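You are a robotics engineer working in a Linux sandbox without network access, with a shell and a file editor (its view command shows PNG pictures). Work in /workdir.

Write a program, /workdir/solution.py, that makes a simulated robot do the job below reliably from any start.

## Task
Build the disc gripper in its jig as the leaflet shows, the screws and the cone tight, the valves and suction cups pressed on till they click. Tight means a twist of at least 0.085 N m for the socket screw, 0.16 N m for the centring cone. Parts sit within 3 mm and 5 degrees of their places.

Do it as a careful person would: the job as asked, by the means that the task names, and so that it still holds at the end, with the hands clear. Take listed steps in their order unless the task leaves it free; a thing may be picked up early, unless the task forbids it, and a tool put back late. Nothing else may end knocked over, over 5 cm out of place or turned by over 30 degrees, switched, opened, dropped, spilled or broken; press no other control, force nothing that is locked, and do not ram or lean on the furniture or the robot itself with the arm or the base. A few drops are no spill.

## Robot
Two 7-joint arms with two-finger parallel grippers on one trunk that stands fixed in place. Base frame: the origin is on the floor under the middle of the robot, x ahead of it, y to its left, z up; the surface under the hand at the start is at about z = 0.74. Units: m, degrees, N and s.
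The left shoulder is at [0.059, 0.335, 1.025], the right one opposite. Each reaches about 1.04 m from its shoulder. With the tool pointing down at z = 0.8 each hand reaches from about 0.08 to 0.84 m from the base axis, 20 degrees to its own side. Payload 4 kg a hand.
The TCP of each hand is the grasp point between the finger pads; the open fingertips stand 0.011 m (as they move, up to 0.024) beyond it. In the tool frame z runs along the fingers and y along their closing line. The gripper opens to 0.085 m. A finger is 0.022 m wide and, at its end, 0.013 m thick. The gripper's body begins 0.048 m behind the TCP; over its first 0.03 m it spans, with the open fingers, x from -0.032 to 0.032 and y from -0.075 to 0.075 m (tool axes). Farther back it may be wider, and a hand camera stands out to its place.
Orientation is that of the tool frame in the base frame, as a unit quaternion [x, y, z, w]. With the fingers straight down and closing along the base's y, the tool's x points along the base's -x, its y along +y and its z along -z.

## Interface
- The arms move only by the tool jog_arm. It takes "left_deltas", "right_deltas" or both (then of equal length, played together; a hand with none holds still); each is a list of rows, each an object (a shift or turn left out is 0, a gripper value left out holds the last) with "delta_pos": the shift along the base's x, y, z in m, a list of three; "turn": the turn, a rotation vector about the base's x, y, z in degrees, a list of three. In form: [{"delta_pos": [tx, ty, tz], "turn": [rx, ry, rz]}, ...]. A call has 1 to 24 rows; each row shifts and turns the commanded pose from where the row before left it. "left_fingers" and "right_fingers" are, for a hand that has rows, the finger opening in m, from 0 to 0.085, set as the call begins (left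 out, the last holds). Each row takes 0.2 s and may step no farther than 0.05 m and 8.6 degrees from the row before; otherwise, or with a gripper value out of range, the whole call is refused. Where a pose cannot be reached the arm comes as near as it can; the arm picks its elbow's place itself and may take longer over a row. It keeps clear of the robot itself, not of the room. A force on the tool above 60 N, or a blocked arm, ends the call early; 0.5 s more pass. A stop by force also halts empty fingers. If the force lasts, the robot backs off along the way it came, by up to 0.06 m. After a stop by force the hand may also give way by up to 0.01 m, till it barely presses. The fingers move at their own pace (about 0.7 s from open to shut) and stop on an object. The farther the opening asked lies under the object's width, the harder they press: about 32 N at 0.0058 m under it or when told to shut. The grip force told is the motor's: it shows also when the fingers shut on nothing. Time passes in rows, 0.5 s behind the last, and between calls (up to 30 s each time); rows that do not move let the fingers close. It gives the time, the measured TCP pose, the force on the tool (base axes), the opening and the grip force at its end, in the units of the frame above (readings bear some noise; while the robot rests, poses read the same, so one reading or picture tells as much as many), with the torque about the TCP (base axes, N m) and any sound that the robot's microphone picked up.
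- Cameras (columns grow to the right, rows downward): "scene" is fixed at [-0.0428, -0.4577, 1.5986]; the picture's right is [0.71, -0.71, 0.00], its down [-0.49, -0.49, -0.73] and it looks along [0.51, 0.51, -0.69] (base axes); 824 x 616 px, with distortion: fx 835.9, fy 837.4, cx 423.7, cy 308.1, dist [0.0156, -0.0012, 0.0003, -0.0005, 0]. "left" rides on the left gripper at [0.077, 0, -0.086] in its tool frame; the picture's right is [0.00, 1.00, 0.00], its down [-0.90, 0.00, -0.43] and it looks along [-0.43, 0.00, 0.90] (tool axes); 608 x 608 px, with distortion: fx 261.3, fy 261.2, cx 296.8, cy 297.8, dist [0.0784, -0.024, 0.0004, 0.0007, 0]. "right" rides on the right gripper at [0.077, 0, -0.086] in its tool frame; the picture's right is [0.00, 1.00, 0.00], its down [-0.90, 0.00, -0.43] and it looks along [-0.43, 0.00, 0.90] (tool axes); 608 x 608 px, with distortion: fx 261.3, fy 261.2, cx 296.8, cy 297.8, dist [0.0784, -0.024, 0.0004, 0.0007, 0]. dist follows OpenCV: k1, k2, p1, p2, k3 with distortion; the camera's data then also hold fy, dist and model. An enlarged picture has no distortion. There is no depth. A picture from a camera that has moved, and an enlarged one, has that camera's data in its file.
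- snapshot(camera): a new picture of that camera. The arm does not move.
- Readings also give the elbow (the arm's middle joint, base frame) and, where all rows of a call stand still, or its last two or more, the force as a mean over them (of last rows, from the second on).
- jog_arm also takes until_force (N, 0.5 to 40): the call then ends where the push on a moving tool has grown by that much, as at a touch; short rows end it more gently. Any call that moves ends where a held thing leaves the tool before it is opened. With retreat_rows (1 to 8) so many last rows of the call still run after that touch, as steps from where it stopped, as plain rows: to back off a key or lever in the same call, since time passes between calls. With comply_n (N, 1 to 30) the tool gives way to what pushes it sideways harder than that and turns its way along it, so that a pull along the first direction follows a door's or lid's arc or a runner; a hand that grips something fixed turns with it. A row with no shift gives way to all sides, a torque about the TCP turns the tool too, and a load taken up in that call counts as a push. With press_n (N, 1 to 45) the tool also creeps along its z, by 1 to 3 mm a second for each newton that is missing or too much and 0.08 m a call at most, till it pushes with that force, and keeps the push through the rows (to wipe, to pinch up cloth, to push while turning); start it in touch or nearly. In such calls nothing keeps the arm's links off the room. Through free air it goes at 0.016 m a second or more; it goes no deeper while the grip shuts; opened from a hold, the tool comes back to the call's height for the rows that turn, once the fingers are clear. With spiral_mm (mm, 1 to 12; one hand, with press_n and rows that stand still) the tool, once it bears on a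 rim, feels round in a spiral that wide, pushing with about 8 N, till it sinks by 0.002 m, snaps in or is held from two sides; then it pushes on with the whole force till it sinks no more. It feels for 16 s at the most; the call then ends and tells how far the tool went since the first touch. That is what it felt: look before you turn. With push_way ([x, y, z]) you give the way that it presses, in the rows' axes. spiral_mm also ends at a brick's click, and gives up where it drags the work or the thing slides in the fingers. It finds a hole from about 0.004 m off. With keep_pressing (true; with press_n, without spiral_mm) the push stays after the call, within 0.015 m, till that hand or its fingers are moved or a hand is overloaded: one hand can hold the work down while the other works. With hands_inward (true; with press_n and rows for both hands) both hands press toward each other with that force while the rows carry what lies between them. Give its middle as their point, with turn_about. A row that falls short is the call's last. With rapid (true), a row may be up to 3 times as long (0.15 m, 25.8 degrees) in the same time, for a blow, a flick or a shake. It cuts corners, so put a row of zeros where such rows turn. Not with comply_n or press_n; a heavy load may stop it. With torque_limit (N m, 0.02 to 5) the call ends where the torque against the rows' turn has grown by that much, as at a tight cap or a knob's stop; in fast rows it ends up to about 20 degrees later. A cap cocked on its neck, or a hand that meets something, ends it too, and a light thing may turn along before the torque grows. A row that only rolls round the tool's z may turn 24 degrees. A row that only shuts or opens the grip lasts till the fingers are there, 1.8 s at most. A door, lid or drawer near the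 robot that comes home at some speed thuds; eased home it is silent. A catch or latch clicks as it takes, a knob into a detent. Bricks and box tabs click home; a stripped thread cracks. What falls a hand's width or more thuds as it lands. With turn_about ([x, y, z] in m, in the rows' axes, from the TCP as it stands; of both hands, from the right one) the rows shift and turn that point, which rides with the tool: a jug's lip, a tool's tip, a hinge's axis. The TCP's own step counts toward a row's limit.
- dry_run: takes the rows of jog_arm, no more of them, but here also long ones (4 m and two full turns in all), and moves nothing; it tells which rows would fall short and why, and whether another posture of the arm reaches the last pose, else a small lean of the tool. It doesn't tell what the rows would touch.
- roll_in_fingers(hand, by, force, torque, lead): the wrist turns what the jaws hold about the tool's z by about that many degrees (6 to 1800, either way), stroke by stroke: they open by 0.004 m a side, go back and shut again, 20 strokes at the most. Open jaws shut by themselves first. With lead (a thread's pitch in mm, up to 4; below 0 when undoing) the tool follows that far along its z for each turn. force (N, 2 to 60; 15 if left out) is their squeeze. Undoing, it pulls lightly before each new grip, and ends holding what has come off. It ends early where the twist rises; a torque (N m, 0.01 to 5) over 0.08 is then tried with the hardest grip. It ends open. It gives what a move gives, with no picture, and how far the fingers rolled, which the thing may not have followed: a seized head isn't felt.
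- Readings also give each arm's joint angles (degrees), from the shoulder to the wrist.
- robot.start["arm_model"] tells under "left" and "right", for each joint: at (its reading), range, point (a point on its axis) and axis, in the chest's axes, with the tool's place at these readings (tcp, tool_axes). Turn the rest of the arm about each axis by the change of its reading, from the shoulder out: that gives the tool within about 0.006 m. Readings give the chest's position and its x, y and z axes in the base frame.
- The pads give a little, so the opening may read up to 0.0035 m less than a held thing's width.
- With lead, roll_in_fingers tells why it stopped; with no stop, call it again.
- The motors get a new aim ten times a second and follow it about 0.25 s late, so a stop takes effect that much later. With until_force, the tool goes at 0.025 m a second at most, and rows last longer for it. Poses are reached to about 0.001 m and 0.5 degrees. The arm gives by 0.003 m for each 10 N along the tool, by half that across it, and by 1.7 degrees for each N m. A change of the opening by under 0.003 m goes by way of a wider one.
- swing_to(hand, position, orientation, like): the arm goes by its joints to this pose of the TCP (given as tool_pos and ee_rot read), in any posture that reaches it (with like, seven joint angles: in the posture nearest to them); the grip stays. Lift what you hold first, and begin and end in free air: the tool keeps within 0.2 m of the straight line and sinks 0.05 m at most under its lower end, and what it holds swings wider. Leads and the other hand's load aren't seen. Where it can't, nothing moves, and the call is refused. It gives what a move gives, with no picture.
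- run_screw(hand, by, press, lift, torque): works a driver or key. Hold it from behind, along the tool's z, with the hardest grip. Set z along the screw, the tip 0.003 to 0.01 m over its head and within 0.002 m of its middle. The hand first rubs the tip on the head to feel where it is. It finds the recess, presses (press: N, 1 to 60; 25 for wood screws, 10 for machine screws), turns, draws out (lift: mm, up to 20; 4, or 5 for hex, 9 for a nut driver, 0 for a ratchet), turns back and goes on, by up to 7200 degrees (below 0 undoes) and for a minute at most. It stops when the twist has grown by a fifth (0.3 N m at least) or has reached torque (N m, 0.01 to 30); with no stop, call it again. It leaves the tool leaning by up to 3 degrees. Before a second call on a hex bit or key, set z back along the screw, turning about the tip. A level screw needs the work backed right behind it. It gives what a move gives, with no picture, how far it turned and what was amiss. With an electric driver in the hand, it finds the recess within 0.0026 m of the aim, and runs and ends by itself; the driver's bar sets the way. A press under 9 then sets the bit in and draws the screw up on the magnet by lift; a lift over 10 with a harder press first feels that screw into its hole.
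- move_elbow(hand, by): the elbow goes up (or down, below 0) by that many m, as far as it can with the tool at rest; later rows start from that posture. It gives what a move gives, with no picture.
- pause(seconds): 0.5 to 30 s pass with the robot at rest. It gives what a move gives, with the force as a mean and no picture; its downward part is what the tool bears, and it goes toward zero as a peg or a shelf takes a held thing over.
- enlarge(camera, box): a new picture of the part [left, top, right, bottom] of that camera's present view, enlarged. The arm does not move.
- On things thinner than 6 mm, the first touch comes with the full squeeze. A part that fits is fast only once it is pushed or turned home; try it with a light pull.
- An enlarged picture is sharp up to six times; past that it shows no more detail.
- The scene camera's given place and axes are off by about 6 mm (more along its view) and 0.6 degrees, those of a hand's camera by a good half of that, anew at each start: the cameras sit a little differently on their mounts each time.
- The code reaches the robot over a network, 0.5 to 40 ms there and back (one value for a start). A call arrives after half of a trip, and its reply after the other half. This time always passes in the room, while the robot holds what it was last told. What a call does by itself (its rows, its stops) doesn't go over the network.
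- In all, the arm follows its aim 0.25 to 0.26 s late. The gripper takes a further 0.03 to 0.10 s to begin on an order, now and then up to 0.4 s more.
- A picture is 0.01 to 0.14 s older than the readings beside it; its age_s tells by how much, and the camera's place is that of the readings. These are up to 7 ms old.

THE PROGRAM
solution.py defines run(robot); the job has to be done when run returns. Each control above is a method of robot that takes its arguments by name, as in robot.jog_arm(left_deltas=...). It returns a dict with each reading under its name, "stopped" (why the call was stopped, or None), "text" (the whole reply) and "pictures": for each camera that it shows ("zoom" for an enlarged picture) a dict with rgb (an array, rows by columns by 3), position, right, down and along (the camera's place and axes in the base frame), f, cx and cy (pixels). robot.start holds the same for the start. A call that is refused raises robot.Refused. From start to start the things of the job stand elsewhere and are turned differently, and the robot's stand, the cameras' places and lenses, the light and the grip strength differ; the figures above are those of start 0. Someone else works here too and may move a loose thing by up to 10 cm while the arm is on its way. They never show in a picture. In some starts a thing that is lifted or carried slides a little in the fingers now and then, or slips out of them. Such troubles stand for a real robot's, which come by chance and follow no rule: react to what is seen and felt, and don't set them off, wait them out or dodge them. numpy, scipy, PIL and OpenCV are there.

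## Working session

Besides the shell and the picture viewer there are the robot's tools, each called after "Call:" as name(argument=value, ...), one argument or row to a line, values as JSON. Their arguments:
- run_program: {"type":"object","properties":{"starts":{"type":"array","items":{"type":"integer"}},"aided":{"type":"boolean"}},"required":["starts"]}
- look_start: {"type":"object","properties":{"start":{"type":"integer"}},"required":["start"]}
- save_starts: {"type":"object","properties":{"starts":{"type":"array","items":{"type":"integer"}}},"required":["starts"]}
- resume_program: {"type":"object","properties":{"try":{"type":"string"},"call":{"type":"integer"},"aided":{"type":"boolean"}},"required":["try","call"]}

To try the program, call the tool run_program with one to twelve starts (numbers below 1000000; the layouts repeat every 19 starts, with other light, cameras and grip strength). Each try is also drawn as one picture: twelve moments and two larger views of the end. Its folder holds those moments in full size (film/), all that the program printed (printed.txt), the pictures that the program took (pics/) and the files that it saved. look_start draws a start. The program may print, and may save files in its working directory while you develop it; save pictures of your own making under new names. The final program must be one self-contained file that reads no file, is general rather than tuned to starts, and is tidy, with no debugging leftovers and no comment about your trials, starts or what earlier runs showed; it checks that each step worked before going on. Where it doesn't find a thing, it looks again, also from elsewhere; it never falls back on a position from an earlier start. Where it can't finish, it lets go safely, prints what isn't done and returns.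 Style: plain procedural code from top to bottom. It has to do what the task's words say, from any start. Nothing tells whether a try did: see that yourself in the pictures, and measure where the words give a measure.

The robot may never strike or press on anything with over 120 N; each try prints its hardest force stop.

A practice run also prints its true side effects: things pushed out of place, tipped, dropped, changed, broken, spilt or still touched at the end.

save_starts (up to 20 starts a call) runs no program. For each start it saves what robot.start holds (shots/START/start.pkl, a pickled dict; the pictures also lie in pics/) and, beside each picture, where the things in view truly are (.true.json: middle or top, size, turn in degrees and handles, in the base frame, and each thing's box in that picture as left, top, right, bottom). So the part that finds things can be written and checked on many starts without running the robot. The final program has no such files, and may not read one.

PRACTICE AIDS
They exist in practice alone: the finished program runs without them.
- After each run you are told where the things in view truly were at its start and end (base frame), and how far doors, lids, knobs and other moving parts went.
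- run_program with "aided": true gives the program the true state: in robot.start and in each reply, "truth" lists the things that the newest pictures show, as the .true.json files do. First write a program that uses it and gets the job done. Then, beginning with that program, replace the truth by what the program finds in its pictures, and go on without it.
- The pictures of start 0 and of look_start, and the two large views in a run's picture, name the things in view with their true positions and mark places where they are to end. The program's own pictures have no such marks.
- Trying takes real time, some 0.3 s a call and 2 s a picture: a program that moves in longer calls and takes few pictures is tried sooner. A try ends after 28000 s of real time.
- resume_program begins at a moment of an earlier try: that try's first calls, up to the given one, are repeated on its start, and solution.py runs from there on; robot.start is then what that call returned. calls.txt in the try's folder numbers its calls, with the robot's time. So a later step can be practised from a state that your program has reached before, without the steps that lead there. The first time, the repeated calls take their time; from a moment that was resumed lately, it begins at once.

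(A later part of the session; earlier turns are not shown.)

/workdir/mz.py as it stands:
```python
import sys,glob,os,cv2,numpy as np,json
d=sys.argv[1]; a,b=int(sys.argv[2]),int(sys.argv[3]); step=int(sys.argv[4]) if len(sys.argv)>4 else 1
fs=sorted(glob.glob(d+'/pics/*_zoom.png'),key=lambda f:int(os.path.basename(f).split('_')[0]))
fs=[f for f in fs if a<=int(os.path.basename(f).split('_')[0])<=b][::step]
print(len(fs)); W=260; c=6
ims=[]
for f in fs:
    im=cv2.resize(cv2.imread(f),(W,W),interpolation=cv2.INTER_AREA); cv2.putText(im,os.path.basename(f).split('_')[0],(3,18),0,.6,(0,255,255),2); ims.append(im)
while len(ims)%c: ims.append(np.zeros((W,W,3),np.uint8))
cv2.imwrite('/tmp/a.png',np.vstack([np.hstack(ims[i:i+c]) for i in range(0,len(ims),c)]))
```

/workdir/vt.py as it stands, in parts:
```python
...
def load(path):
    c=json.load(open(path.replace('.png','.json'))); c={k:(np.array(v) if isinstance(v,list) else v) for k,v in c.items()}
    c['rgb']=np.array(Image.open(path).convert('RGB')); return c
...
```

```bash
cd /workdir && cat p_fit.py && cat p_parts.py
```

```text
# ---------------------------------------------------------------- fitting a drawing to a picture

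def hidden_by(drawing, points, eye):
    """Which points (mm, in the drawing's frame) its solids hide from the eye."""
    steps = np.r_[np.arange(0.6, 14, 0.6), np.arange(14, 60, 1.5), np.arange(60, 280, 5)]
    probes = points[:, None] + unit(eye - points)[:, None] * steps[:, None]
    hidden = np.zeros(len(points), bool)
    for shape in drawing:
        if "stencil" not in shape:
            continue
        if "profile" in shape:
            flat = np.stack([np.linalg.norm(probes[..., :2] - shape["at"], axis=-1), probes[..., 2]], -1)
            level = True
        else:
            flat = probes[..., :2]
            level = (probes[..., 2] > shape["bottom"] + 0.15) & (probes[..., 2] < shape["top"] - 0.15)
        mask, low, cell = shape["stencil"]
        index = np.clip(np.round((flat - low) / cell).astype(int), 0, np.array(mask.shape[::-1]) - 1)
        hidden |= (mask[index[..., 1], index[..., 0]] & level).any(1)
    return hidden


def edges_of(drawing, eye, spacing):
    """Points and directions (mm) along the drawing's creases and along its outlines as seen from the eye."""
    points, ways, lines = [], [], []
    for shape in drawing:
        lines += shape.get("lines", [])
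        for radius, z in shape.get("rings", []):
            around = spokes(1.0, 3, max(16, int(2 * np.pi * radius / spacing)))
            points.append(np.c_[shape["at"] + radius * around, np.full(len(around), z)])
            ways.append(np.c_[-around[:, 1], around[:, 0], np.zeros(len(around))])
        if "profile" in shape:
            toward = eye[:2] - shape["at"]
            for (r0, z0), (r1, z1) in zip(shape["profile"][:-1], shape["profile"][1:]):
                if z1 - z0 < 1.5:
                    continue
                grazing = (r0 + (r1 - r0) / (z1 - z0) * (eye[2] - z0)) / (np.linalg.norm(toward) + 1e-9)
                for side in (-1, 1) if abs(grazing) < 1 else ():
                    angle = np.arctan2(toward[1], toward[0]) + side * np.arccos(grazing)
                    out = np.array([np.cos(angle), np.sin(angle)])
                    lines.append((np.r_[shape["at"] + r0 * out, z0], np.r_[shape["at"] + r1 * out, z1]))
        if "hull" in shape:
            rays = unit(shape["hull"] - eye)
            flat = rays @ np.linalg.svd(rays.mean(0, keepdims=True))[2].T
            rim = shape["hull"][cv2.convexHull(np.float32(flat[:, 1:] / flat[:, :1]), returnPoints=False).ravel()]
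            lines += zip(rim, np.roll(rim, 1, 0))
        if "corners" in shape:
            for a, b in zip(shape["corners"], np.roll(shape["corners"], 1, 0)):
                for level in ("top", "bottom"):
                    if level in shape["edges"]:
                        lines.append((np.r_[a, shape[level]], np.r_[b, shape[level]]))
                if "sides" in shape["edges"]:
                    lines.append((np.r_[a, shape["bottom"]], np.r_[a, shape["top"]]))
    for a, b in lines:
        count = max(1, int(np.linalg.norm(b - a) / spacing))
        points.append(a + np.outer((np.arange(count) + 0.5) / count, b - a))
        ways.append(np.tile(unit(b - a), (count, 1)))
    return np.vstack(points), np.vstack(ways)


def project(view, points):
    local = transform(inverse(view["pose"]), points)
    return view["f"] * local[..., :2] / np.maximum(local[..., 2:], 1e-3) + view["centre"]


def ray_to_height(view, pixels, z):
    flat = (np.asarray(pixels, float) - view["centre"]) / view["f"]
    rays = np.concatenate([flat, np.ones_like(flat[..., :1])], -1) @ view["pose"][:3, :3].T
    return view["pose"][:3, 3] + rays * (z - view["pose"][2, 3]) / np.minimum(rays[..., 2:], -1e-3)


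def in_picture(view, pixels, border=3):
    return ((pixels > border) & (pixels < np.array(view["rgb"].shape[1::-1]) - 1 - border)).all(-1)


def log_brightness(view, points):
    pixels = project(view, points).astype(np.float32)
    return np.log(cv2.remap(view["rgb"], pixels[..., 0], pixels[..., 1], cv2.INTER_LINEAR).mean(2) + 8)


def seen_edges(view, drawing, pose, others, spacing):
    """The drawing's edge points and directions (m, own frame) that should show in the view."""
    eye = view["pose"][:3, 3]
    local_eye = transform(inverse(pose), eye) / MM
    points, ways = edges_of(drawing, local_eye, spacing)
    placed = transform(pose, points * MM)
    keep = in_picture(view, project(view, placed))
    keep[keep] = ~hidden_by(drawing, points[keep], local_eye)
    for other, other_pose in others:
        back = inverse(other_pose)
        keep[keep] = ~hidden_by(other, transform(back, placed[keep]) / MM, transform(back, eye) / MM)
    return points[keep] * MM, ways[keep]


def pixels_and_normals(view, pose, points, ways):
    pixels = project(view, transform(pose, points))
    along = unit(project(view, transform(pose, points + 0.1 * MM * ways)) - pixels)
    return pixels, np.stack([-along[:, 1], along[:, 0]], 1)


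def slopes_of(rgb, blur):
    """Colour gradients across and down the picture, relative to the brightness nearby."""
    smooth = cv2.GaussianBlur(rgb.astype(np.float32), (0, 0), blur)
    level = cv2.GaussianBlur(smooth.mean(2), (0, 0), 8 * blur)[..., None] + 20
    return [cv2.Sobel(smooth, cv2.CV_32F, *order) * (blur / 8) / level for order in ((1, 0), (0, 1))]


def edge_maps(view, shrink):
    """For twelve directions, how much each place of the shrunk picture looks like an edge across it."""
    small = cv2.resize(view["rgb"], None, fx=1 / shrink, fy=1 / shrink, interpolation=cv2.INTER_AREA)
    across, down = slopes_of(small, 0.9)
    strengths = [np.linalg.norm(across * np.cos(a) + down * np.sin(a), axis=2) for a in np.arange(12) * np.pi / 12]
    strengths = np.array([s / (s + 0.04) for s in strengths])
    return strengths - np.roll(strengths, 6, 0)


def search(view, drawing, poses, reach, others=(), level=True):
    """The best match among the poses, each slid by up to reach (level, or square to the view)."""
    sketch = seen_edges(view, drawing, poses[0], (), 3.0)[0]
    if not len(sketch):
        return poses[0]
    middle = transform(poses[0], sketch.mean(0))
    depth = transform(inverse(view["pose"]), middle)[2]
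    per_mm = view["f"] * MM / depth
    shrink = max(1, int(round(per_mm * 0.4)))
    span = int(reach / MM * per_mm / shrink) + 1
    maps = np.pad(edge_maps(view, shrink), ((0, 0), (span, span), (span, span)))
    best = (-np.inf, poses[0], np.zeros(2))
    for pose in poses:
        points, ways = seen_edges(view, drawing, pose, others, min(4.0 * shrink / per_mm, len(sketch) / 100))
        pixels, normals = pixels_and_normals(view, pose, points, ways)
        bins = np.round(np.arctan2(normals[:, 1], normals[:, 0]) / np.pi * 12).astype(int) % 12
        votes = np.zeros((2 * span + 1, 2 * span + 1), np.float32)
        for direction, (u, v) in zip(bins, ((pixels + 0.5) / shrink).astype(int)):
            window = maps[direction, v:v + 2 * span + 1, u:u + 2 * span + 1]
            if window.shape == votes.shape:
                votes += window
        votes /= len(points) + 10
        if votes.max() > best[0]:
            v, u = np.unravel_index(votes.argmax(), votes.shape)
            best = (votes.max(), pose, np.array([u - span, v - span], float) * shrink)
    _, pose, slide = best
    if level:
        return shifted(pose, ray_to_height(view, project(view, middle) + slide, middle[2]) - middle)
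    return shifted(pose, view["pose"][:3, :2] @ slide * depth / view["f"])


def refine(view, drawing, pose, spread, others=(), prior=None):
    """Draws the pose onto the picture's edges. spread is how far its six values may lie from the prior.

    Gives the pose and the share of the expected edges that were found in place.
    """
    if "slopes" not in view:
        view["slopes"] = slopes_of(view["rgb"], 1.2)
    prior = pose if prior is None else prior
    spread = np.asarray(spread, float)
    per_mm = view["f"] * MM / np.linalg.norm(pose[:3, 3] - view["pose"][:3, 3])
    share = 0.0
    for stage, width in enumerate((max(4.0, 0.9 * per_mm), max(3.0, 0.55 * per_mm), 3.0, 2.5, 2.5)):
        if stage in (0, 2):
            points, ways = seen_edges(view, drawing, pose, others, max(0.4, 4.0 / per_mm))
        if len(points) < 12:
            return pose, 0.0
        pixels, normals = pixels_and_normals(view, pose, points, ways)
        offsets = np.arange(-int(2 * width), int(2 * width) + 1) * 0.75
        line = (pixels[:, None] + normals[:, None] * offsets[:, None]).astype(np.float32)
        across, down = (cv2.remap(s, line[..., 0], line[..., 1], cv2.INTER_LINEAR) for s in view["slopes"])
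        nu, nv = normals[:, 0, None, None], normals[:, 1, None, None]
        strength = np.linalg.norm(across * nu + down * nv, axis=2)
        askew = np.linalg.norm(down * nu - across * nv, axis=2)
        inner = strength[:, 1:-1]
        peaks = (inner >= strength[:, :-2]) & (inner > strength[:, 2:]) & (inner > 1.5 * askew[:, 1:-1])
        worth = peaks * inner / (inner + 0.03)
        pick = np.argmax(worth * np.exp(-0.5 * (offsets[1:-1] / width) ** 2), 1)
        rows = np.arange(len(points))
        before, at, after = strength[rows, pick], strength[rows, pick + 1], strength[rows, pick + 2]
        found = offsets[pick + 1] + 0.375 * np.clip((after - before) / (2 * at - before - after + 1e-9), -1, 1)
        worth = worth[rows, pick]
        steps = np.diag([1e-5] * 3 + [0.01] * 3)
        moves = np.stack([((project(view, transform(nudged(pose, s), points)) - pixels) * normals).sum(1) / s.sum()
                          for s in steps], 1) * spread
        start, change = difference(pose, prior) / spread, np.zeros(6)
        for _ in range(6):
            weights = 0.3 * worth / (1 + ((found - moves @ change) / (0.3 * width)) ** 2) ** 2
            normal = moves.T @ (moves * weights[:, None]) + np.eye(6)
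            change = np.linalg.solve(normal, moves.T @ (weights * found) - start)
        pose = nudged(pose, change * spread)
        share = np.mean((worth > 0.2) & (np.abs(found - moves @ change) < max(1.3, 0.2 * per_mm)))
    return pose, share


def refine_from_round(view, drawing, pose, step, spread, others=()):
    """The best of the fits that begin at the pose and a step to each side of it, for things with close edges."""
    starts = [pose @ pose_of([x * step, y * step, 0]) for x, y in product((0, -1, 1), repeat=2)]
    return max((refine(view, drawing, start, spread, others) for start in starts), key=lambda fit: fit[1])


def silhouette(view, slices, pose, bare=0):
    """A picture of what the slices cover: 1 where they are tinted and 2 where they are bare."""
    picture = np.zeros(view["rgb"].shape[:2], np.uint8)
    pixels = np.round(project(view, transform(pose, np.vstack(slices) * MM)) * 16).astype(np.int32)
    outlines = np.split(pixels, np.cumsum([len(outline) for outline in slices[:-1]]))
    heights = np.array([outline[0, 2] for outline in slices]) * MM
    for index in np.argsort(-np.abs(heights - transform(inverse(pose), view["pose"][:3, 3])[2])):
        cv2.fillPoly(picture, [outlines[index]], 2 if heights[index] < bare else 1, shift=4)
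    return picture


def shrunk(view, size):
    scale = size / len(view["rgb"])
    return {"rgb": cv2.resize(view["rgb"], (size, size), interpolation=cv2.INTER_AREA), "pose": view["pose"],
            "f": view["f"] * scale, "centre": (view["centre"] + 0.5) * scale - 0.5}


def tints_of(rgb, pixel_size, shown=True):
    """Where the picture shows the green mat, and where it shows each other tint.

    Black is what is much darker than all round it and, unlike a shadow, no wider than a screw.
    """
    red, green, blue = np.moveaxis(np.log(rgb + 6.0), -1, 0)
    greenness, warmth = green - (red + blue) / 2, red - blue
    mat = shown & (greenness > 0.09) & (warmth < 0.4)
    if mat.any():
        warmth = warmth - np.median(warmth[mat])
        mat = shown & (greenness > 0.58 * np.median(greenness[mat])) & (np.abs(warmth) < 0.35)
    grey = np.hypot(2 * greenness, warmth - 0.05) < 0.42
    tint = np.select([grey, warmth < 0, greenness < -0.16 * warmth], ["grey", "blue", "red"], "orange")
    tints = {name: shown & ~mat & (tint == name) for name in ("grey", "blue", "red", "orange")}
    brightness = rgb.mean(2)
    around = ndimage.grey_closing(brightness, round(0.018 / pixel_size) | 1)
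    tints["black"] = shown & (brightness < 0.62 * np.minimum(around, np.median(brightness[mat | ~mat.any()])))
    return mat, tints


JIG = [pocket(oblong(25.1, 37.1), 41), prism(oblong(56.2, 68.3), 26, 41, "top"),
       prism(oblong(78.3, 98.2), 0, 26, "top"), prism(oblong(23.3, 145.9), 0, 7.2, "top"),
       hole(4.4, 10.1, (0, 62)), hole(4.4, 10.1, (0, -62))]
RACK = [lathe([(11.9, 33), (11.9, 60.3)], rings=[1]), hole(4.7, 60.3), prism(oblong(40, 159, (0, 44.5)), 0, 33, "top"),
        prism(oblong(23.2, 202, (0, 44.5)), 0, 6, "top"), hole(4.6, 9, (0, -46.8)), hole(4.6, 9, (0, 135.8)),
        hole(3.25, 33, (0, 64.5)), hole(3.25, 33, (0, 104.5))]
HANDLE = rounded_box((16, 69.4, 20.4), (0, 0, 107), 5.5)
KEY = [HANDLE, prism(oblong(15, 68), 98, 116, ""), lathe([(2.6, 0.6), (2.6, 97)], rings=[0])]
TIP_CORNERS = np.c_[spokes(2.85, -90, 6)[:4], np.full(4, -0.15)]
KEY_TIP = [strokes(*zip(TIP_CORNERS, TIP_CORNERS[1:]), pieces=16), strokes(*zip(TIP_CORNERS, TIP_CORNERS - [0, 0, 6]))]
BLOCK = ([lathe([(28.05, 17.8), (28.05, 38)]), prism(oblong(36, 24), 1.5, 17.8, "bottom sides"),
          prism(oblong(33, 21), 0, 1.5, "bottom")]
         + [peg(3, 38, 50.4, at, 1.07) for at in spokes(19.05, 90, 2)]
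         + [hole(2.93, 38, at) for at in spokes(19.05, 0, 2)])
PLATE_OUTLINE = [rotation([0, 0, 45 + 90 * quarter])[:2, :2] @ corner for quarter in range(4)
                 for corner in [(24.05, -24.05), (32, -11.05), (74, -11.05), (81.8, -7.8), (85, 0), (81.8, 7.8),
                                (74, 11.05), (32, 11.05)]]
NIPPLES, POSTS = spokes(45, 45), spokes(74, 45)
PLATE = ([prism(PLATE_OUTLINE, 0, 8, "top"), peg(3.45, 8, 21.8, (0, 0), 0.5)] + [hole(3.27, 8, at) for at in spokes(19)]
         + [peg(2.93, 8, 17.5, at, 0.7) for at in NIPPLES] + [peg(3.95, 8, 38.4, at) for at in POSTS])
SCREW = [lathe([(2.5, 0), (3.05, 0.7), (3.05, 15.86), (4.88, 15.86), (4.88, 21.5), (4.63, 21.9)], rings=[0, 3, 5]),
         hole(3.28, 21.9)]
SCREW_HEAD = [lathe([(4.88, 15.86), (4.88, 21.5), (4.63, 21.9)], rings=[1, 2]), hole(3.28, 21.9)]
HEXAGON = [strokes(*zip(*(np.c_[spokes(2.95, first, 6), np.full(6, 21.4)] for first in (0, 60))), pieces=4)]
CONE = [lathe([(11, 0), (11, 17.8), (18.78, 17.8), (18.78, 30), (18.16, 31.1), (5.47, 48.55)], rings=[2, 4, 5]),
        hole(10.2, 0), hole(5.1, 0)]
VALVE = [lathe([(7, 1), (7, 10.85), (7.53, 11.15), (7.53, 23.2), (6.76, 24.4)], rings=[0, 2, 4])]
SPRING = [lathe([(6.6, 1.5), (6.6, 21.35)]), hole(5.12, 21.65)]
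CUP = [lathe([(8, 0), (8, 9.5), (12.53, 12.5), (8.3, 16.3), (13, 21.95), (12.7, 22.4), (5.2, 16.25)], rings=[0, 2, 4]),
       hole(4.2, 16.55), hole(4.1, 0)]


def kind_of(name, drawing, tint, count, repeat=0, match=0.6, rests=(0,), slants=(), **lengths):
    """What the program knows of one kind of thing.

    repeat: the turn after which it looks the same (0 if round).
    match: the share of its edges that a picture must show for it to count as seen.
    rests: the tilts of its axis in which it can be left on the bench. slants: others in which it may be found.
    bare: how much of its foot lacks the tint.
    width: across the grip. band: the stretch of its axis with that width. hold: the TCP's height over its foot.
    gap: how high over its seat it is lined up. back: how far the hand steps back there to see past it.
    entry: if it bears higher than this over its seat, it has missed the opening.
    home: if it bears lower than this, it has surely found the opening.
    """
    lengths = {"back": 0, "bare": 0, "home": lengths.get("entry", 0), **lengths}
    lengths = {name: np.multiply(length, MM) for name, length in lengths.items()}
    points = np.unique(np.vstack([np.zeros(3), *slices_of(drawing, 12)]).round(2), axis=0) * MM
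    return SimpleNamespace(name=name, drawing=drawing, points=points, tint=tint, count=count, repeat=repeat,
                           match=match, rests=rests, slants=slants, **lengths)


KINDS = {kind.name: kind for kind in [
    kind_of("jig", JIG, "grey", 1, 180, 0.5, radius=75, height=40),
    kind_of("rack", RACK, "grey", 1, 360, 0.5, radius=60, height=60),
    kind_of("key", KEY, "orange", 1, 360, 0.3, (0, 87, 180), (55, 72, 103, 120, 150), radius=36, height=117, bare=97,
            width=16, band=(99, 115), hold=101, gap=55, entry=20),
    kind_of("block", BLOCK, "blue", 1, 180, 0.5, (0, 90), (42, 58, 156, 180), radius=28, height=50,
            width=56, band=(18, 38), hold=41, gap=24, back=35, entry=8),
    kind_of("plate", PLATE, "grey", 1, 90, 0.5, (0,), (10, 20, 30), radius=85, height=38,
            width=68, hold=18.5, gap=20, back=40, entry=6),
    kind_of("screw", SCREW, "black", 2, 0, 0.35, (0, 83, 180), radius=5, height=22,
            width=10, band=(16, 22), hold=35.5, gap=18, back=50, entry=4.5, home=-10),
    kind_of("cone", CONE, "grey", 1, 0, 0.5, (0, 90), (126,), radius=19, height=48,
            width=37, band=(18, 30), hold=36, gap=22, back=50, entry=9),
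    kind_of("valve", VALVE, "red", 4, 0, 0.5, (0, 90, 180), radius=7.5, height=24, bare=11,
            width=14.8, band=(11, 24), hold=29, gap=17, back=55, entry=6, home=3),
    kind_of("spring", SPRING, "grey", 4, 0, 0.33, (0, 90), radius=7, height=22,
            width=13.7, band=(3, 21), hold=28, gap=41, back=50, entry=12),
    kind_of("cup", CUP, "orange", 4, 0, 0.5, (0, 90, 180), radius=13, height=22,
            width=25, band=(12, 22), hold=29, gap=18, back=50, entry=6, home=2.5)]}
RACK_TOP = 0.032
KEY_HOME = upright([0, 0, 0.025])
IN_RACK = [("key", KEY_HOME), ("screw", upright([0, 0.0645, 0.024])), ("screw", upright([0, 0.1045, 0.024]))]
```

```bash
cd /workdir && python3 - <<'E'
import glob,os,json
for s in (137,138):
    d=f'runs/046_start{s}'
    fs=sorted(glob.glob(d+'/pics/*_zoom.json'),key=lambda f:int(os.path.basename(f).split('_')[0]))
    print(s,len(fs))
    j=json.load(open(fs[40])); print(j)
    calls=[l.split() for l in open(d+'/calls.txt')]
    print([ (c[0],c[1],c[3]) for c in calls if c[3] not in('jog_arm','enlarge')])
E
```

```text
137 172
{'position': [0.5384, -0.0538, 1.1823], 'right': [0.0093, -1.0, -0.0028], 'down': [-0.9048, -0.0096, 0.4256], 'along': [-0.4256, -0.0014, -0.9049], 'f': 586.7, 'cx': 303.8, 'cy': 616.8, 'age_s': 0.034}
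[('335', '716.9', 'swing_to'), ('395', '874.1', 'swing_to')]
138 261
{'position': [0.4432, 0.0402, 1.1825], 'right': [-0.0018, -1.0, -0.0014], 'down': [-0.9029, 0.0011, 0.4299], 'along': [-0.4299, 0.0019, -0.9029], 'f': 586.7, 'cx': 303.8, 'cy': 616.8, 'age_s': 0.11}
[('32', '85.6', 'swing_to'), ('52', '134.5', 'swing_to'), ('271', '590.5', 'swing_to'), ('498', '1016.0', 'swing_to'), ('566', '1133.6', 'swing_to')]
```

```bash
cd /workdir && python3 - <<'E'
import glob,os,json
for s in (137,138):
    d=f'runs/046_start{s}'
    fs=sorted(glob.glob(d+'/pics/*_zoom.json'),key=lambda f:int(os.path.basename(f).split('_')[0]))
    print(s,[int(os.path.basename(f).split('_')[0]) for f in fs])
E
python3 mz.py runs/046_start137 290 470; sed -n 1,490p p_scan.py | sed -n 250,490p
```

```text
137 [3, 7, 10, 12, 15, 18, 20, 23, 27, 30, 32, 35, 39, 47, 48, 55, 58, 68, 69, 76, 80, 90, 91, 93, 223, 224, 225, 226, 227, 231, 234, 243, 244, 246, 255, 259, 269, 277, 278, 280, 295, 296, 298, 302, 303, 305, 319, 320, 322, 324, 338, 339, 342, 357, 358, 362, 376, 377, 383, 386, 395, 402, 403, 406, 421, 422, 426, 440, 441, 448, 450, 458, 459, 461, 469, 474, 479, 483, 485, 487, 489, 491, 493, 495, 496, 499, 502, 504, 506, 507, 511, 514, 516, 518, 519, 522, 525, 527, 529, 530, 533, 536, 538, 540, 541, 545, 548, 550, 552, 553, 556, 559, 561, 563, 564, 567, 570, 572, 574, 575, 579, 582, 584, 586, 587, 590, 593, 595, 597, 598, 601, 604, 606, 608, 609, 613, 616, 618, 620, 621, 624, 627, 629, 631, 632, 635, 638, 640, 642, 643, 647, 650, 652, 654, 655, 658, 661, 663, 665, 666, 669, 672, 674, 676, 677, 680, 684, 687, 690, 691, 692, 698]
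138 [3, 7, 10, 12, 15, 18, 20, 23, 27, 30, 32, 35, 37, 44, 62, 63, 71, 78, 79, 85, 88, 99, 100, 106, 111, 120, 121, 124, 132, 134, 144, 145, 148, 227, 229, 231, 234, 237, 241, 245, 258, 260, 262, 264, 265, 267, 274, 276, 277, 280, 285, 287, 288, 291, 293, 296, 297, 300, 301, 303, 307, 312, 315, 318, 320, 322, 324, 326, 328, 330, 332, 335, 336, 338, 339, 342, 343, 345, 346, 349, 352, 353, 355, 358, 361, 364, 367, 369, 371, 373, 375, 377, 379, 381, 384, 387, 388, 389, 391, 392, 395, 401, 402, 405, 411, 412, 414, 417, 420, 422, 426, 428, 430, 432, 434, 436, 438, 440, 442, 445, 447, 449, 451, 454, 456, 458, 460, 462, 464, 466, 467, 468, 471, 475, 476, 479, 483, 484, 486, 487, 488, 491, 495, 497, 498, 501, 503, 505, 507, 509, 511, 513, 515, 517, 520, 522, 523, 525, 528, 530, 532, 534, 536, 538, 540, 541, 543, 544, 549, 552, 554, 555, 559, 561, 563, 565, 567, 569, 571, 573, 575, 578, 580, 581, 583, 585, 587, 589, 591, 593, 595, 597, 610, 611, 613, 614, 619, 622, 624, 628, 630, 632, 634, 636, 638, 640, 642, 644, 647, 649, 650, 652, 654, 656, 658, 660, 662, 664, 666, 672, 673, 674, 676, 680, 681, 682, 685, 686, 689, 696, 697, 698, 701, 702, 703, 706, 712, 713, 716, 722, 723, 725, 731, 732, 734, 737, 738, 739, 740, 741, 743, 744, 745, 746, 749, 750, 751, 753, 756, 757, 759]
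35
        drawn = project(view, transform(grip_of(*values), HANDLE["hull"] * MM))
        return np.r_[(drawn @ ways).max(0) - outline, values / [2, 30, 10]]

    for vivid in (0.125, 0.15, 0.18):
        yellow = (green - blue > vivid * (red + green + blue + 30)) & (green > 0.6 * red) & (green < red)
        labels, _ = ndimage.label(ndimage.binary_opening(yellow, iterations=3))
        pixels = np.argwhere((labels > 0) & (np.bincount(labels.ravel())[labels] > 2500))[:, ::-1]
        if len(pixels):
            fit = least_squares(misfit, np.zeros(3), loss="soft_l1", args=[(pixels @ ways).max(0)])
            if np.median(np.abs(fit.fun)) < 2.5:
                hand.grip = grip_of(*fit.x)
                return True
    return False


# ---------------------------------------------------------------- finding the things on the bench

CELL = 2.5 * MM
BENCH = np.stack(np.broadcast_arrays(np.arange(0.2, 1.0, CELL)[:, None], np.arange(-0.75, 0.75, CELL), TABLE), -1)


def cells_of(points):
    index = np.round((points[..., :2] - BENCH[0, 0, :2]) / CELL).astype(int)
    return tuple(np.clip(index, 0, np.array(BENCH.shape[:2]) - 1).T)


def grown(cells, margin):
    size = 2 * int(round(margin / CELL)) + 1
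    return cv2.dilate(cells.astype(np.uint8), cv2.getStructuringElement(cv2.MORPH_ELLIPSE, (size, size))) > 0


def bench_map(view):
    """The view redrawn with one pixel for each cell of the bench, and the cells that it shows."""
    pixels, eye = project(view, BENCH).astype(np.float32), view["pose"][:3, 3]
    rgb = cv2.remap(cv2.GaussianBlur(view["rgb"], (0, 0), 1.2), pixels[..., 0], pixels[..., 1], cv2.INTER_LINEAR)
    return {"rgb": rgb, "f": (eye[2] - TABLE) / CELL, "centre": (eye - BENCH[0, 0])[1::-1] / CELL,
            "pose": pose_of(eye, [(0, 1, 0), (1, 0, 0), (0, 0, -1)]),
            "shown": in_picture(view, pixels) & (pixels[..., 1] < view["centre"][1] - 0.02 * view["f"])}


def shadow_of(kind, pose, bench):
    """The cells of the bench that a thing hides from the camera."""
    return silhouette(bench, slices_of(kind.drawing, 2.5), pose) > 0


def blobs_of(cells):
    """The patches that are no smaller than the smallest part."""
    labels, _ = ndimage.label(ndimage.binary_opening(ndimage.binary_fill_holes(cells), np.ones((2, 2))))
    return [labels == label for label in np.flatnonzero(np.bincount(labels.ravel())[1:] >= 8) + 1]


def mat_outline(mat):
    """The cells within the outline of the large patches of mat."""
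    labels, _ = ndimage.label(ndimage.binary_opening(mat, np.ones((5, 5))))
    cells = np.argwhere((labels > 0) & (np.bincount(labels.ravel())[labels] > 1000))
    inside = np.zeros(mat.shape, np.uint8)
    if len(cells):
        cv2.fillConvexPoly(inside, cv2.convexHull(cells[:, ::-1].astype(np.int32)), 1)
    return inside > 0


def fit_blob(view, bench, kind, blob):
    """Fits a standing thing of this kind to the patch. Gives the thing and by how much it passes as a match."""
    middle = BENCH[blob].mean(0)
    if not 0.45 < blob.sum() / shadow_of(kind, upright(middle), bench).sum() < 2.2:
        return None, 0
    guesses = []
    for yaw in range(0, kind.repeat or 1, 6):
        if yaw % 12 == 0:
            offset = middle - BENCH[shadow_of(kind, upright(middle, yaw), bench)].mean(0)
        guesses.append(upright(middle + offset, yaw))
    pose = search(view, kind.drawing, guesses, 0.003 + 0.25 * kind.radius)
    pose, share = refine(view, kind.drawing, pose, [0.003, 0.003, 1e-5, 0.01, 0.01, 3 if kind.repeat else 0.01])
    shadow = shadow_of(kind, pose, bench)
    overlap = (shadow & blob).sum() / (shadow | blob).sum()
    return Thing(kind, pose, mounted=kind.name in ("jig", "rack")), min(share - 0.5 * kind.match, overlap - 0.45)


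def levels_behind(job, eye, cells):
    """The heights on which a thing may lie that hides these cells of the bench from the eye."""
    rays = cells[::len(cells) // 9 + 1, None] + np.linspace(0, 0.3, 130)[:, None] * (eye - cells.mean(0))
    hidden = np.zeros(rays.shape[:2], bool)
    for thing in job.things:
        if thing.mounted and thing.kind.radius > 0.02:
            back = inverse(thing.pose)
            hidden |= hidden_by(thing.kind.drawing, transform(back, rays.reshape(-1, 3)) / MM,
                                transform(back, eye) / MM).reshape(hidden.shape)
    hits = np.where(hidden, rays[..., 2], 0).max(1)[hidden.any(1)]
    return [TABLE] + ([np.percentile(hits, 50, method="lower") + 0.001] if len(hits) else [])


def key_in_tube(job, view, place):
    """The key, if the handle that hides this place of the bench stands over the tube, however it is turned."""
    home = key_home(job)[:3, 3]
    tip = ray_to_height(view, project(view, place), home[2] + KEY_LENGTH) - UP * KEY_LENGTH
    if np.linalg.norm(tip - home) < 0.025:
        pose = search(view, [HANDLE], [upright(tip, yaw) for yaw in range(0, 180, 3)], 0.006)
        pose, share = refine(view, [HANDLE], pose, [0.003, 0.003, 1e-5, 0.01, 0.01, 3])
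        if share > 0.5:
            return Thing(KINDS["key"], pose, TABLE + RACK_TOP, racked=True)


def inspect_blob(job, hand, kind, blob):
    """Looks closely whether the patch is a thing of this kind, lying in any way."""
    if not 0.15 < blob.sum() * CELL ** 2 / (2 * kind.radius * max(2 * kind.radius, min(kind.height, 0.05))) < 4:
        return None, 0
    place = BENCH[blob].mean(0)
    view = view_of(job, hand, place, size_in_view(kind))
    if kind.name == "key" and named(job, "rack") and (key := key_in_tube(job, view, place)):
        return key, np.inf
    guess = Thing(kind, pose_of(place - middle_of(Thing(kind, np.eye(4)))))
    return fit_anyhow(job, view, guess, levels_behind(job, view["pose"][:3, 3], BENCH[blob]))


def in_rack(rack):
    return [Thing(KINDS[name], rack.pose @ home, TABLE + RACK_TOP, racked=True) for name, home in IN_RACK]


def take_stock(job, hand, closely):
    """Brings the list of things up to date with a view from above. Gives the middles of patches that it cuts."""
    view = enlarged(job, hand, (159, 13, 435, 289))
    bench = bench_map(view)
    mat, tints = tints_of(bench["rgb"], CELL, bench["shown"])
    known = {tint: np.zeros_like(mat) for tint in tints}

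    def account_for(thing):
        shadow = grown(shadow_of(thing.kind, thing.pose, bench), 0.004)
        own = {"red", "orange"} if thing.kind.tint in ("red", "orange") else {thing.kind.tint}
        for tint in own | {"grey", "black"}:
            known[tint] |= shadow

    for thing in list(job.things):
        shadow = shadow_of(thing.kind, thing.pose, bench)
        if is_loose(thing) and (shadow & mat & ~tints["black"]).sum() > 0.7 * shadow.sum():
            job.things.remove(thing)
        else:
            account_for(thing)
    rim = grown(~bench["shown"], CELL)
    on_mat = ~grown(bench["shown"] & ~mat_outline(mat), 0.005)
    blobs = [(blob, tint) for tint, cells in tints.items() for blob in blobs_of(cells & ~known[tint])]
    cut = []
    for blob, tint in sorted(blobs, key=lambda pair: -pair[0].sum()):
        blob &= ~known[tint]
        if blob.sum() < 8 or on_mat[blob].mean() < 0.7 or (mat | known["grey"])[grown(blob, 0.008)].mean() < 0.1:
            continue
        if (blob & rim).any():
            cut += [BENCH[blob].mean(0)] if closely or tint != "black" else []
            continue
        wanted = missing(job) if closely else KINDS.keys() - {"screw", "key"}
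        kinds = [kind for kind in KINDS.values() if kind.tint == tint and kind.name in wanted]
        fits = [inspect_blob(job, hand, kind, blob) if closely and kind.name not in ("jig", "rack")
                else fit_blob(view, bench, kind, blob) for kind in kinds]
        found, margin = max(fits, key=lambda fit: fit[1], default=(None, 0))
        if margin > 0 and sum(np.linalg.norm(middle_of(found) - dud) < 0.015 for dud in job.duds) < 2:
            for thing in [found] + (in_rack(found) if found.kind.name == "rack" else []):
                job.things.append(thing)
                account_for(thing)
            for thing in neighbours(job, found, 0.015) if closely else ():
                look_over(job, hand, thing)
                account_for(thing)
    job.ground |= mat | (known["grey"] & bench["shown"])
    return cut


def lookout(hand, spot):
    """The pose from which the hand's camera looks down on the spot, as steeply as its reach allows."""
    outward = unit(np.cross(UP, hand.shoulder - spot))
    for lean in range(0, 40, 2):
        pose = pose_of(spot, rotation(outward * lean)) @ tool_pose([-0.07, 0, 0.355], 180 * hand.sign)
        if stretch(hand, pose) < ARM_LENGTH - 0.03:
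            break
    return pose


def scan(job, place, closely):
    spot = np.array([np.clip(place[0], 0.38, 0.78), np.clip(place[1], -0.6, 0.6), TABLE])
    hand = job.hands[0 if spot[1] >= 0 else 1]
    travel(job, hand, lookout(hand, spot))
    return take_stock(job, hand, closely)


def places_on_bench(xs, ys):
    """A grid of places, the left hand's first, in the order of a short path."""
    return [(x, y) for row, y in enumerate(ys) for x in xs[::(-1) ** row]]


def look_round(job, places, closely=True):
    """Scans the places, and then what their views cut, till nothing is missing."""
    cut = []
    for place in places:
        if missing(job) or not closely:
            cut += scan(job, place, closely)
    while cut and missing(job):
        place = cut.pop(0)
        if not job.ground[cells_of(place)]:
            scan(job, place, closely)
            cut = [other for other in cut if np.linalg.norm(other - place) > 0.06]


def look_in_places(job, guesses):
    """Looks whether a missing thing stands in one of the places that were made for it."""
    for thing in guesses:
        if thing.kind.name in missing(job) and not any(np.linalg.norm(other.pose[:3, 3] - thing.pose[:3, 3]) < 0.01
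                                                       for other in named(job, thing.kind.name)):
            choice = plan(job, [thing], [thing.pose], LEANS)
            if choice:
                travel(job, choice.hand, backed_off(choice.grasp), open_width(choice.width))
                if measure(job, choice.hand, thing, strict=True):
                    job.things.append(thing)


def look_again(job):
    """Searches for what is missing, first where it was last seen, then all over the bench; each time from elsewhere.

    A part may stay missing as long as a fallen one, which has to be moved anyway, may be lying on it.
    """
    aside = spokes(min(0.025 * job.mishaps, 0.08), 137 * job.mishaps)[0]
    look_round(job, job.last_seen[:2] + aside + np.vstack([(0, 0), spokes(0.16, 0)]))
    look_in_places(job, job.seats + [thing for rack in named(job, "rack") for thing in in_rack(rack)])
    look_round(job, places_on_bench((0.4, 0.56, 0.76), (0.6, 0.37, 0.12, -0.12, -0.37, -0.6)))
    if missing(job) and job.duds:
        job.duds = []
        look_again(job)
    may_hide = any(is_loose(thing) and not is_standing(thing) for thing in job.things)
    if {"jig", "rack"} & set(missing(job)) or missing(job) and not may_hide:
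        raise GiveUp("these are not found: " + ", ".join(missing(job)))


def far_wall(ground):
    """Points on whatever closes off the bench's far side, such as the leaflet, which leans away."""
    closed = ndimage.binary_opening(~ground & (BENCH[..., 0] > 0.55), np.ones((16, 3)))
    starts = np.where(closed, BENCH[..., 0], 2).min(0) + 2 * ~(ground & (BENCH[..., 0] < 0.6)).any(0)
    starts = ndimage.minimum_filter1d(ndimage.median_filter(starts, 41), 13)
    feet = [(x, y) for x, y in zip(starts[::5], BENCH[0, ::5, 1]) if x < 0.87 and abs(y) < 0.6]
    return np.array([(x + 0.3 * z, y, TABLE + z) for x, y in feet for z in np.arange(0, 0.28, 0.015)]).reshape(-1, 3)


def survey(job):
    look_round(job, places_on_bench((0.42, 0.7), (0.5, 0.25, 0.0, -0.25, -0.5)), closely=False)
    look_again(job)
    job.wall = far_wall(job.ground)
```

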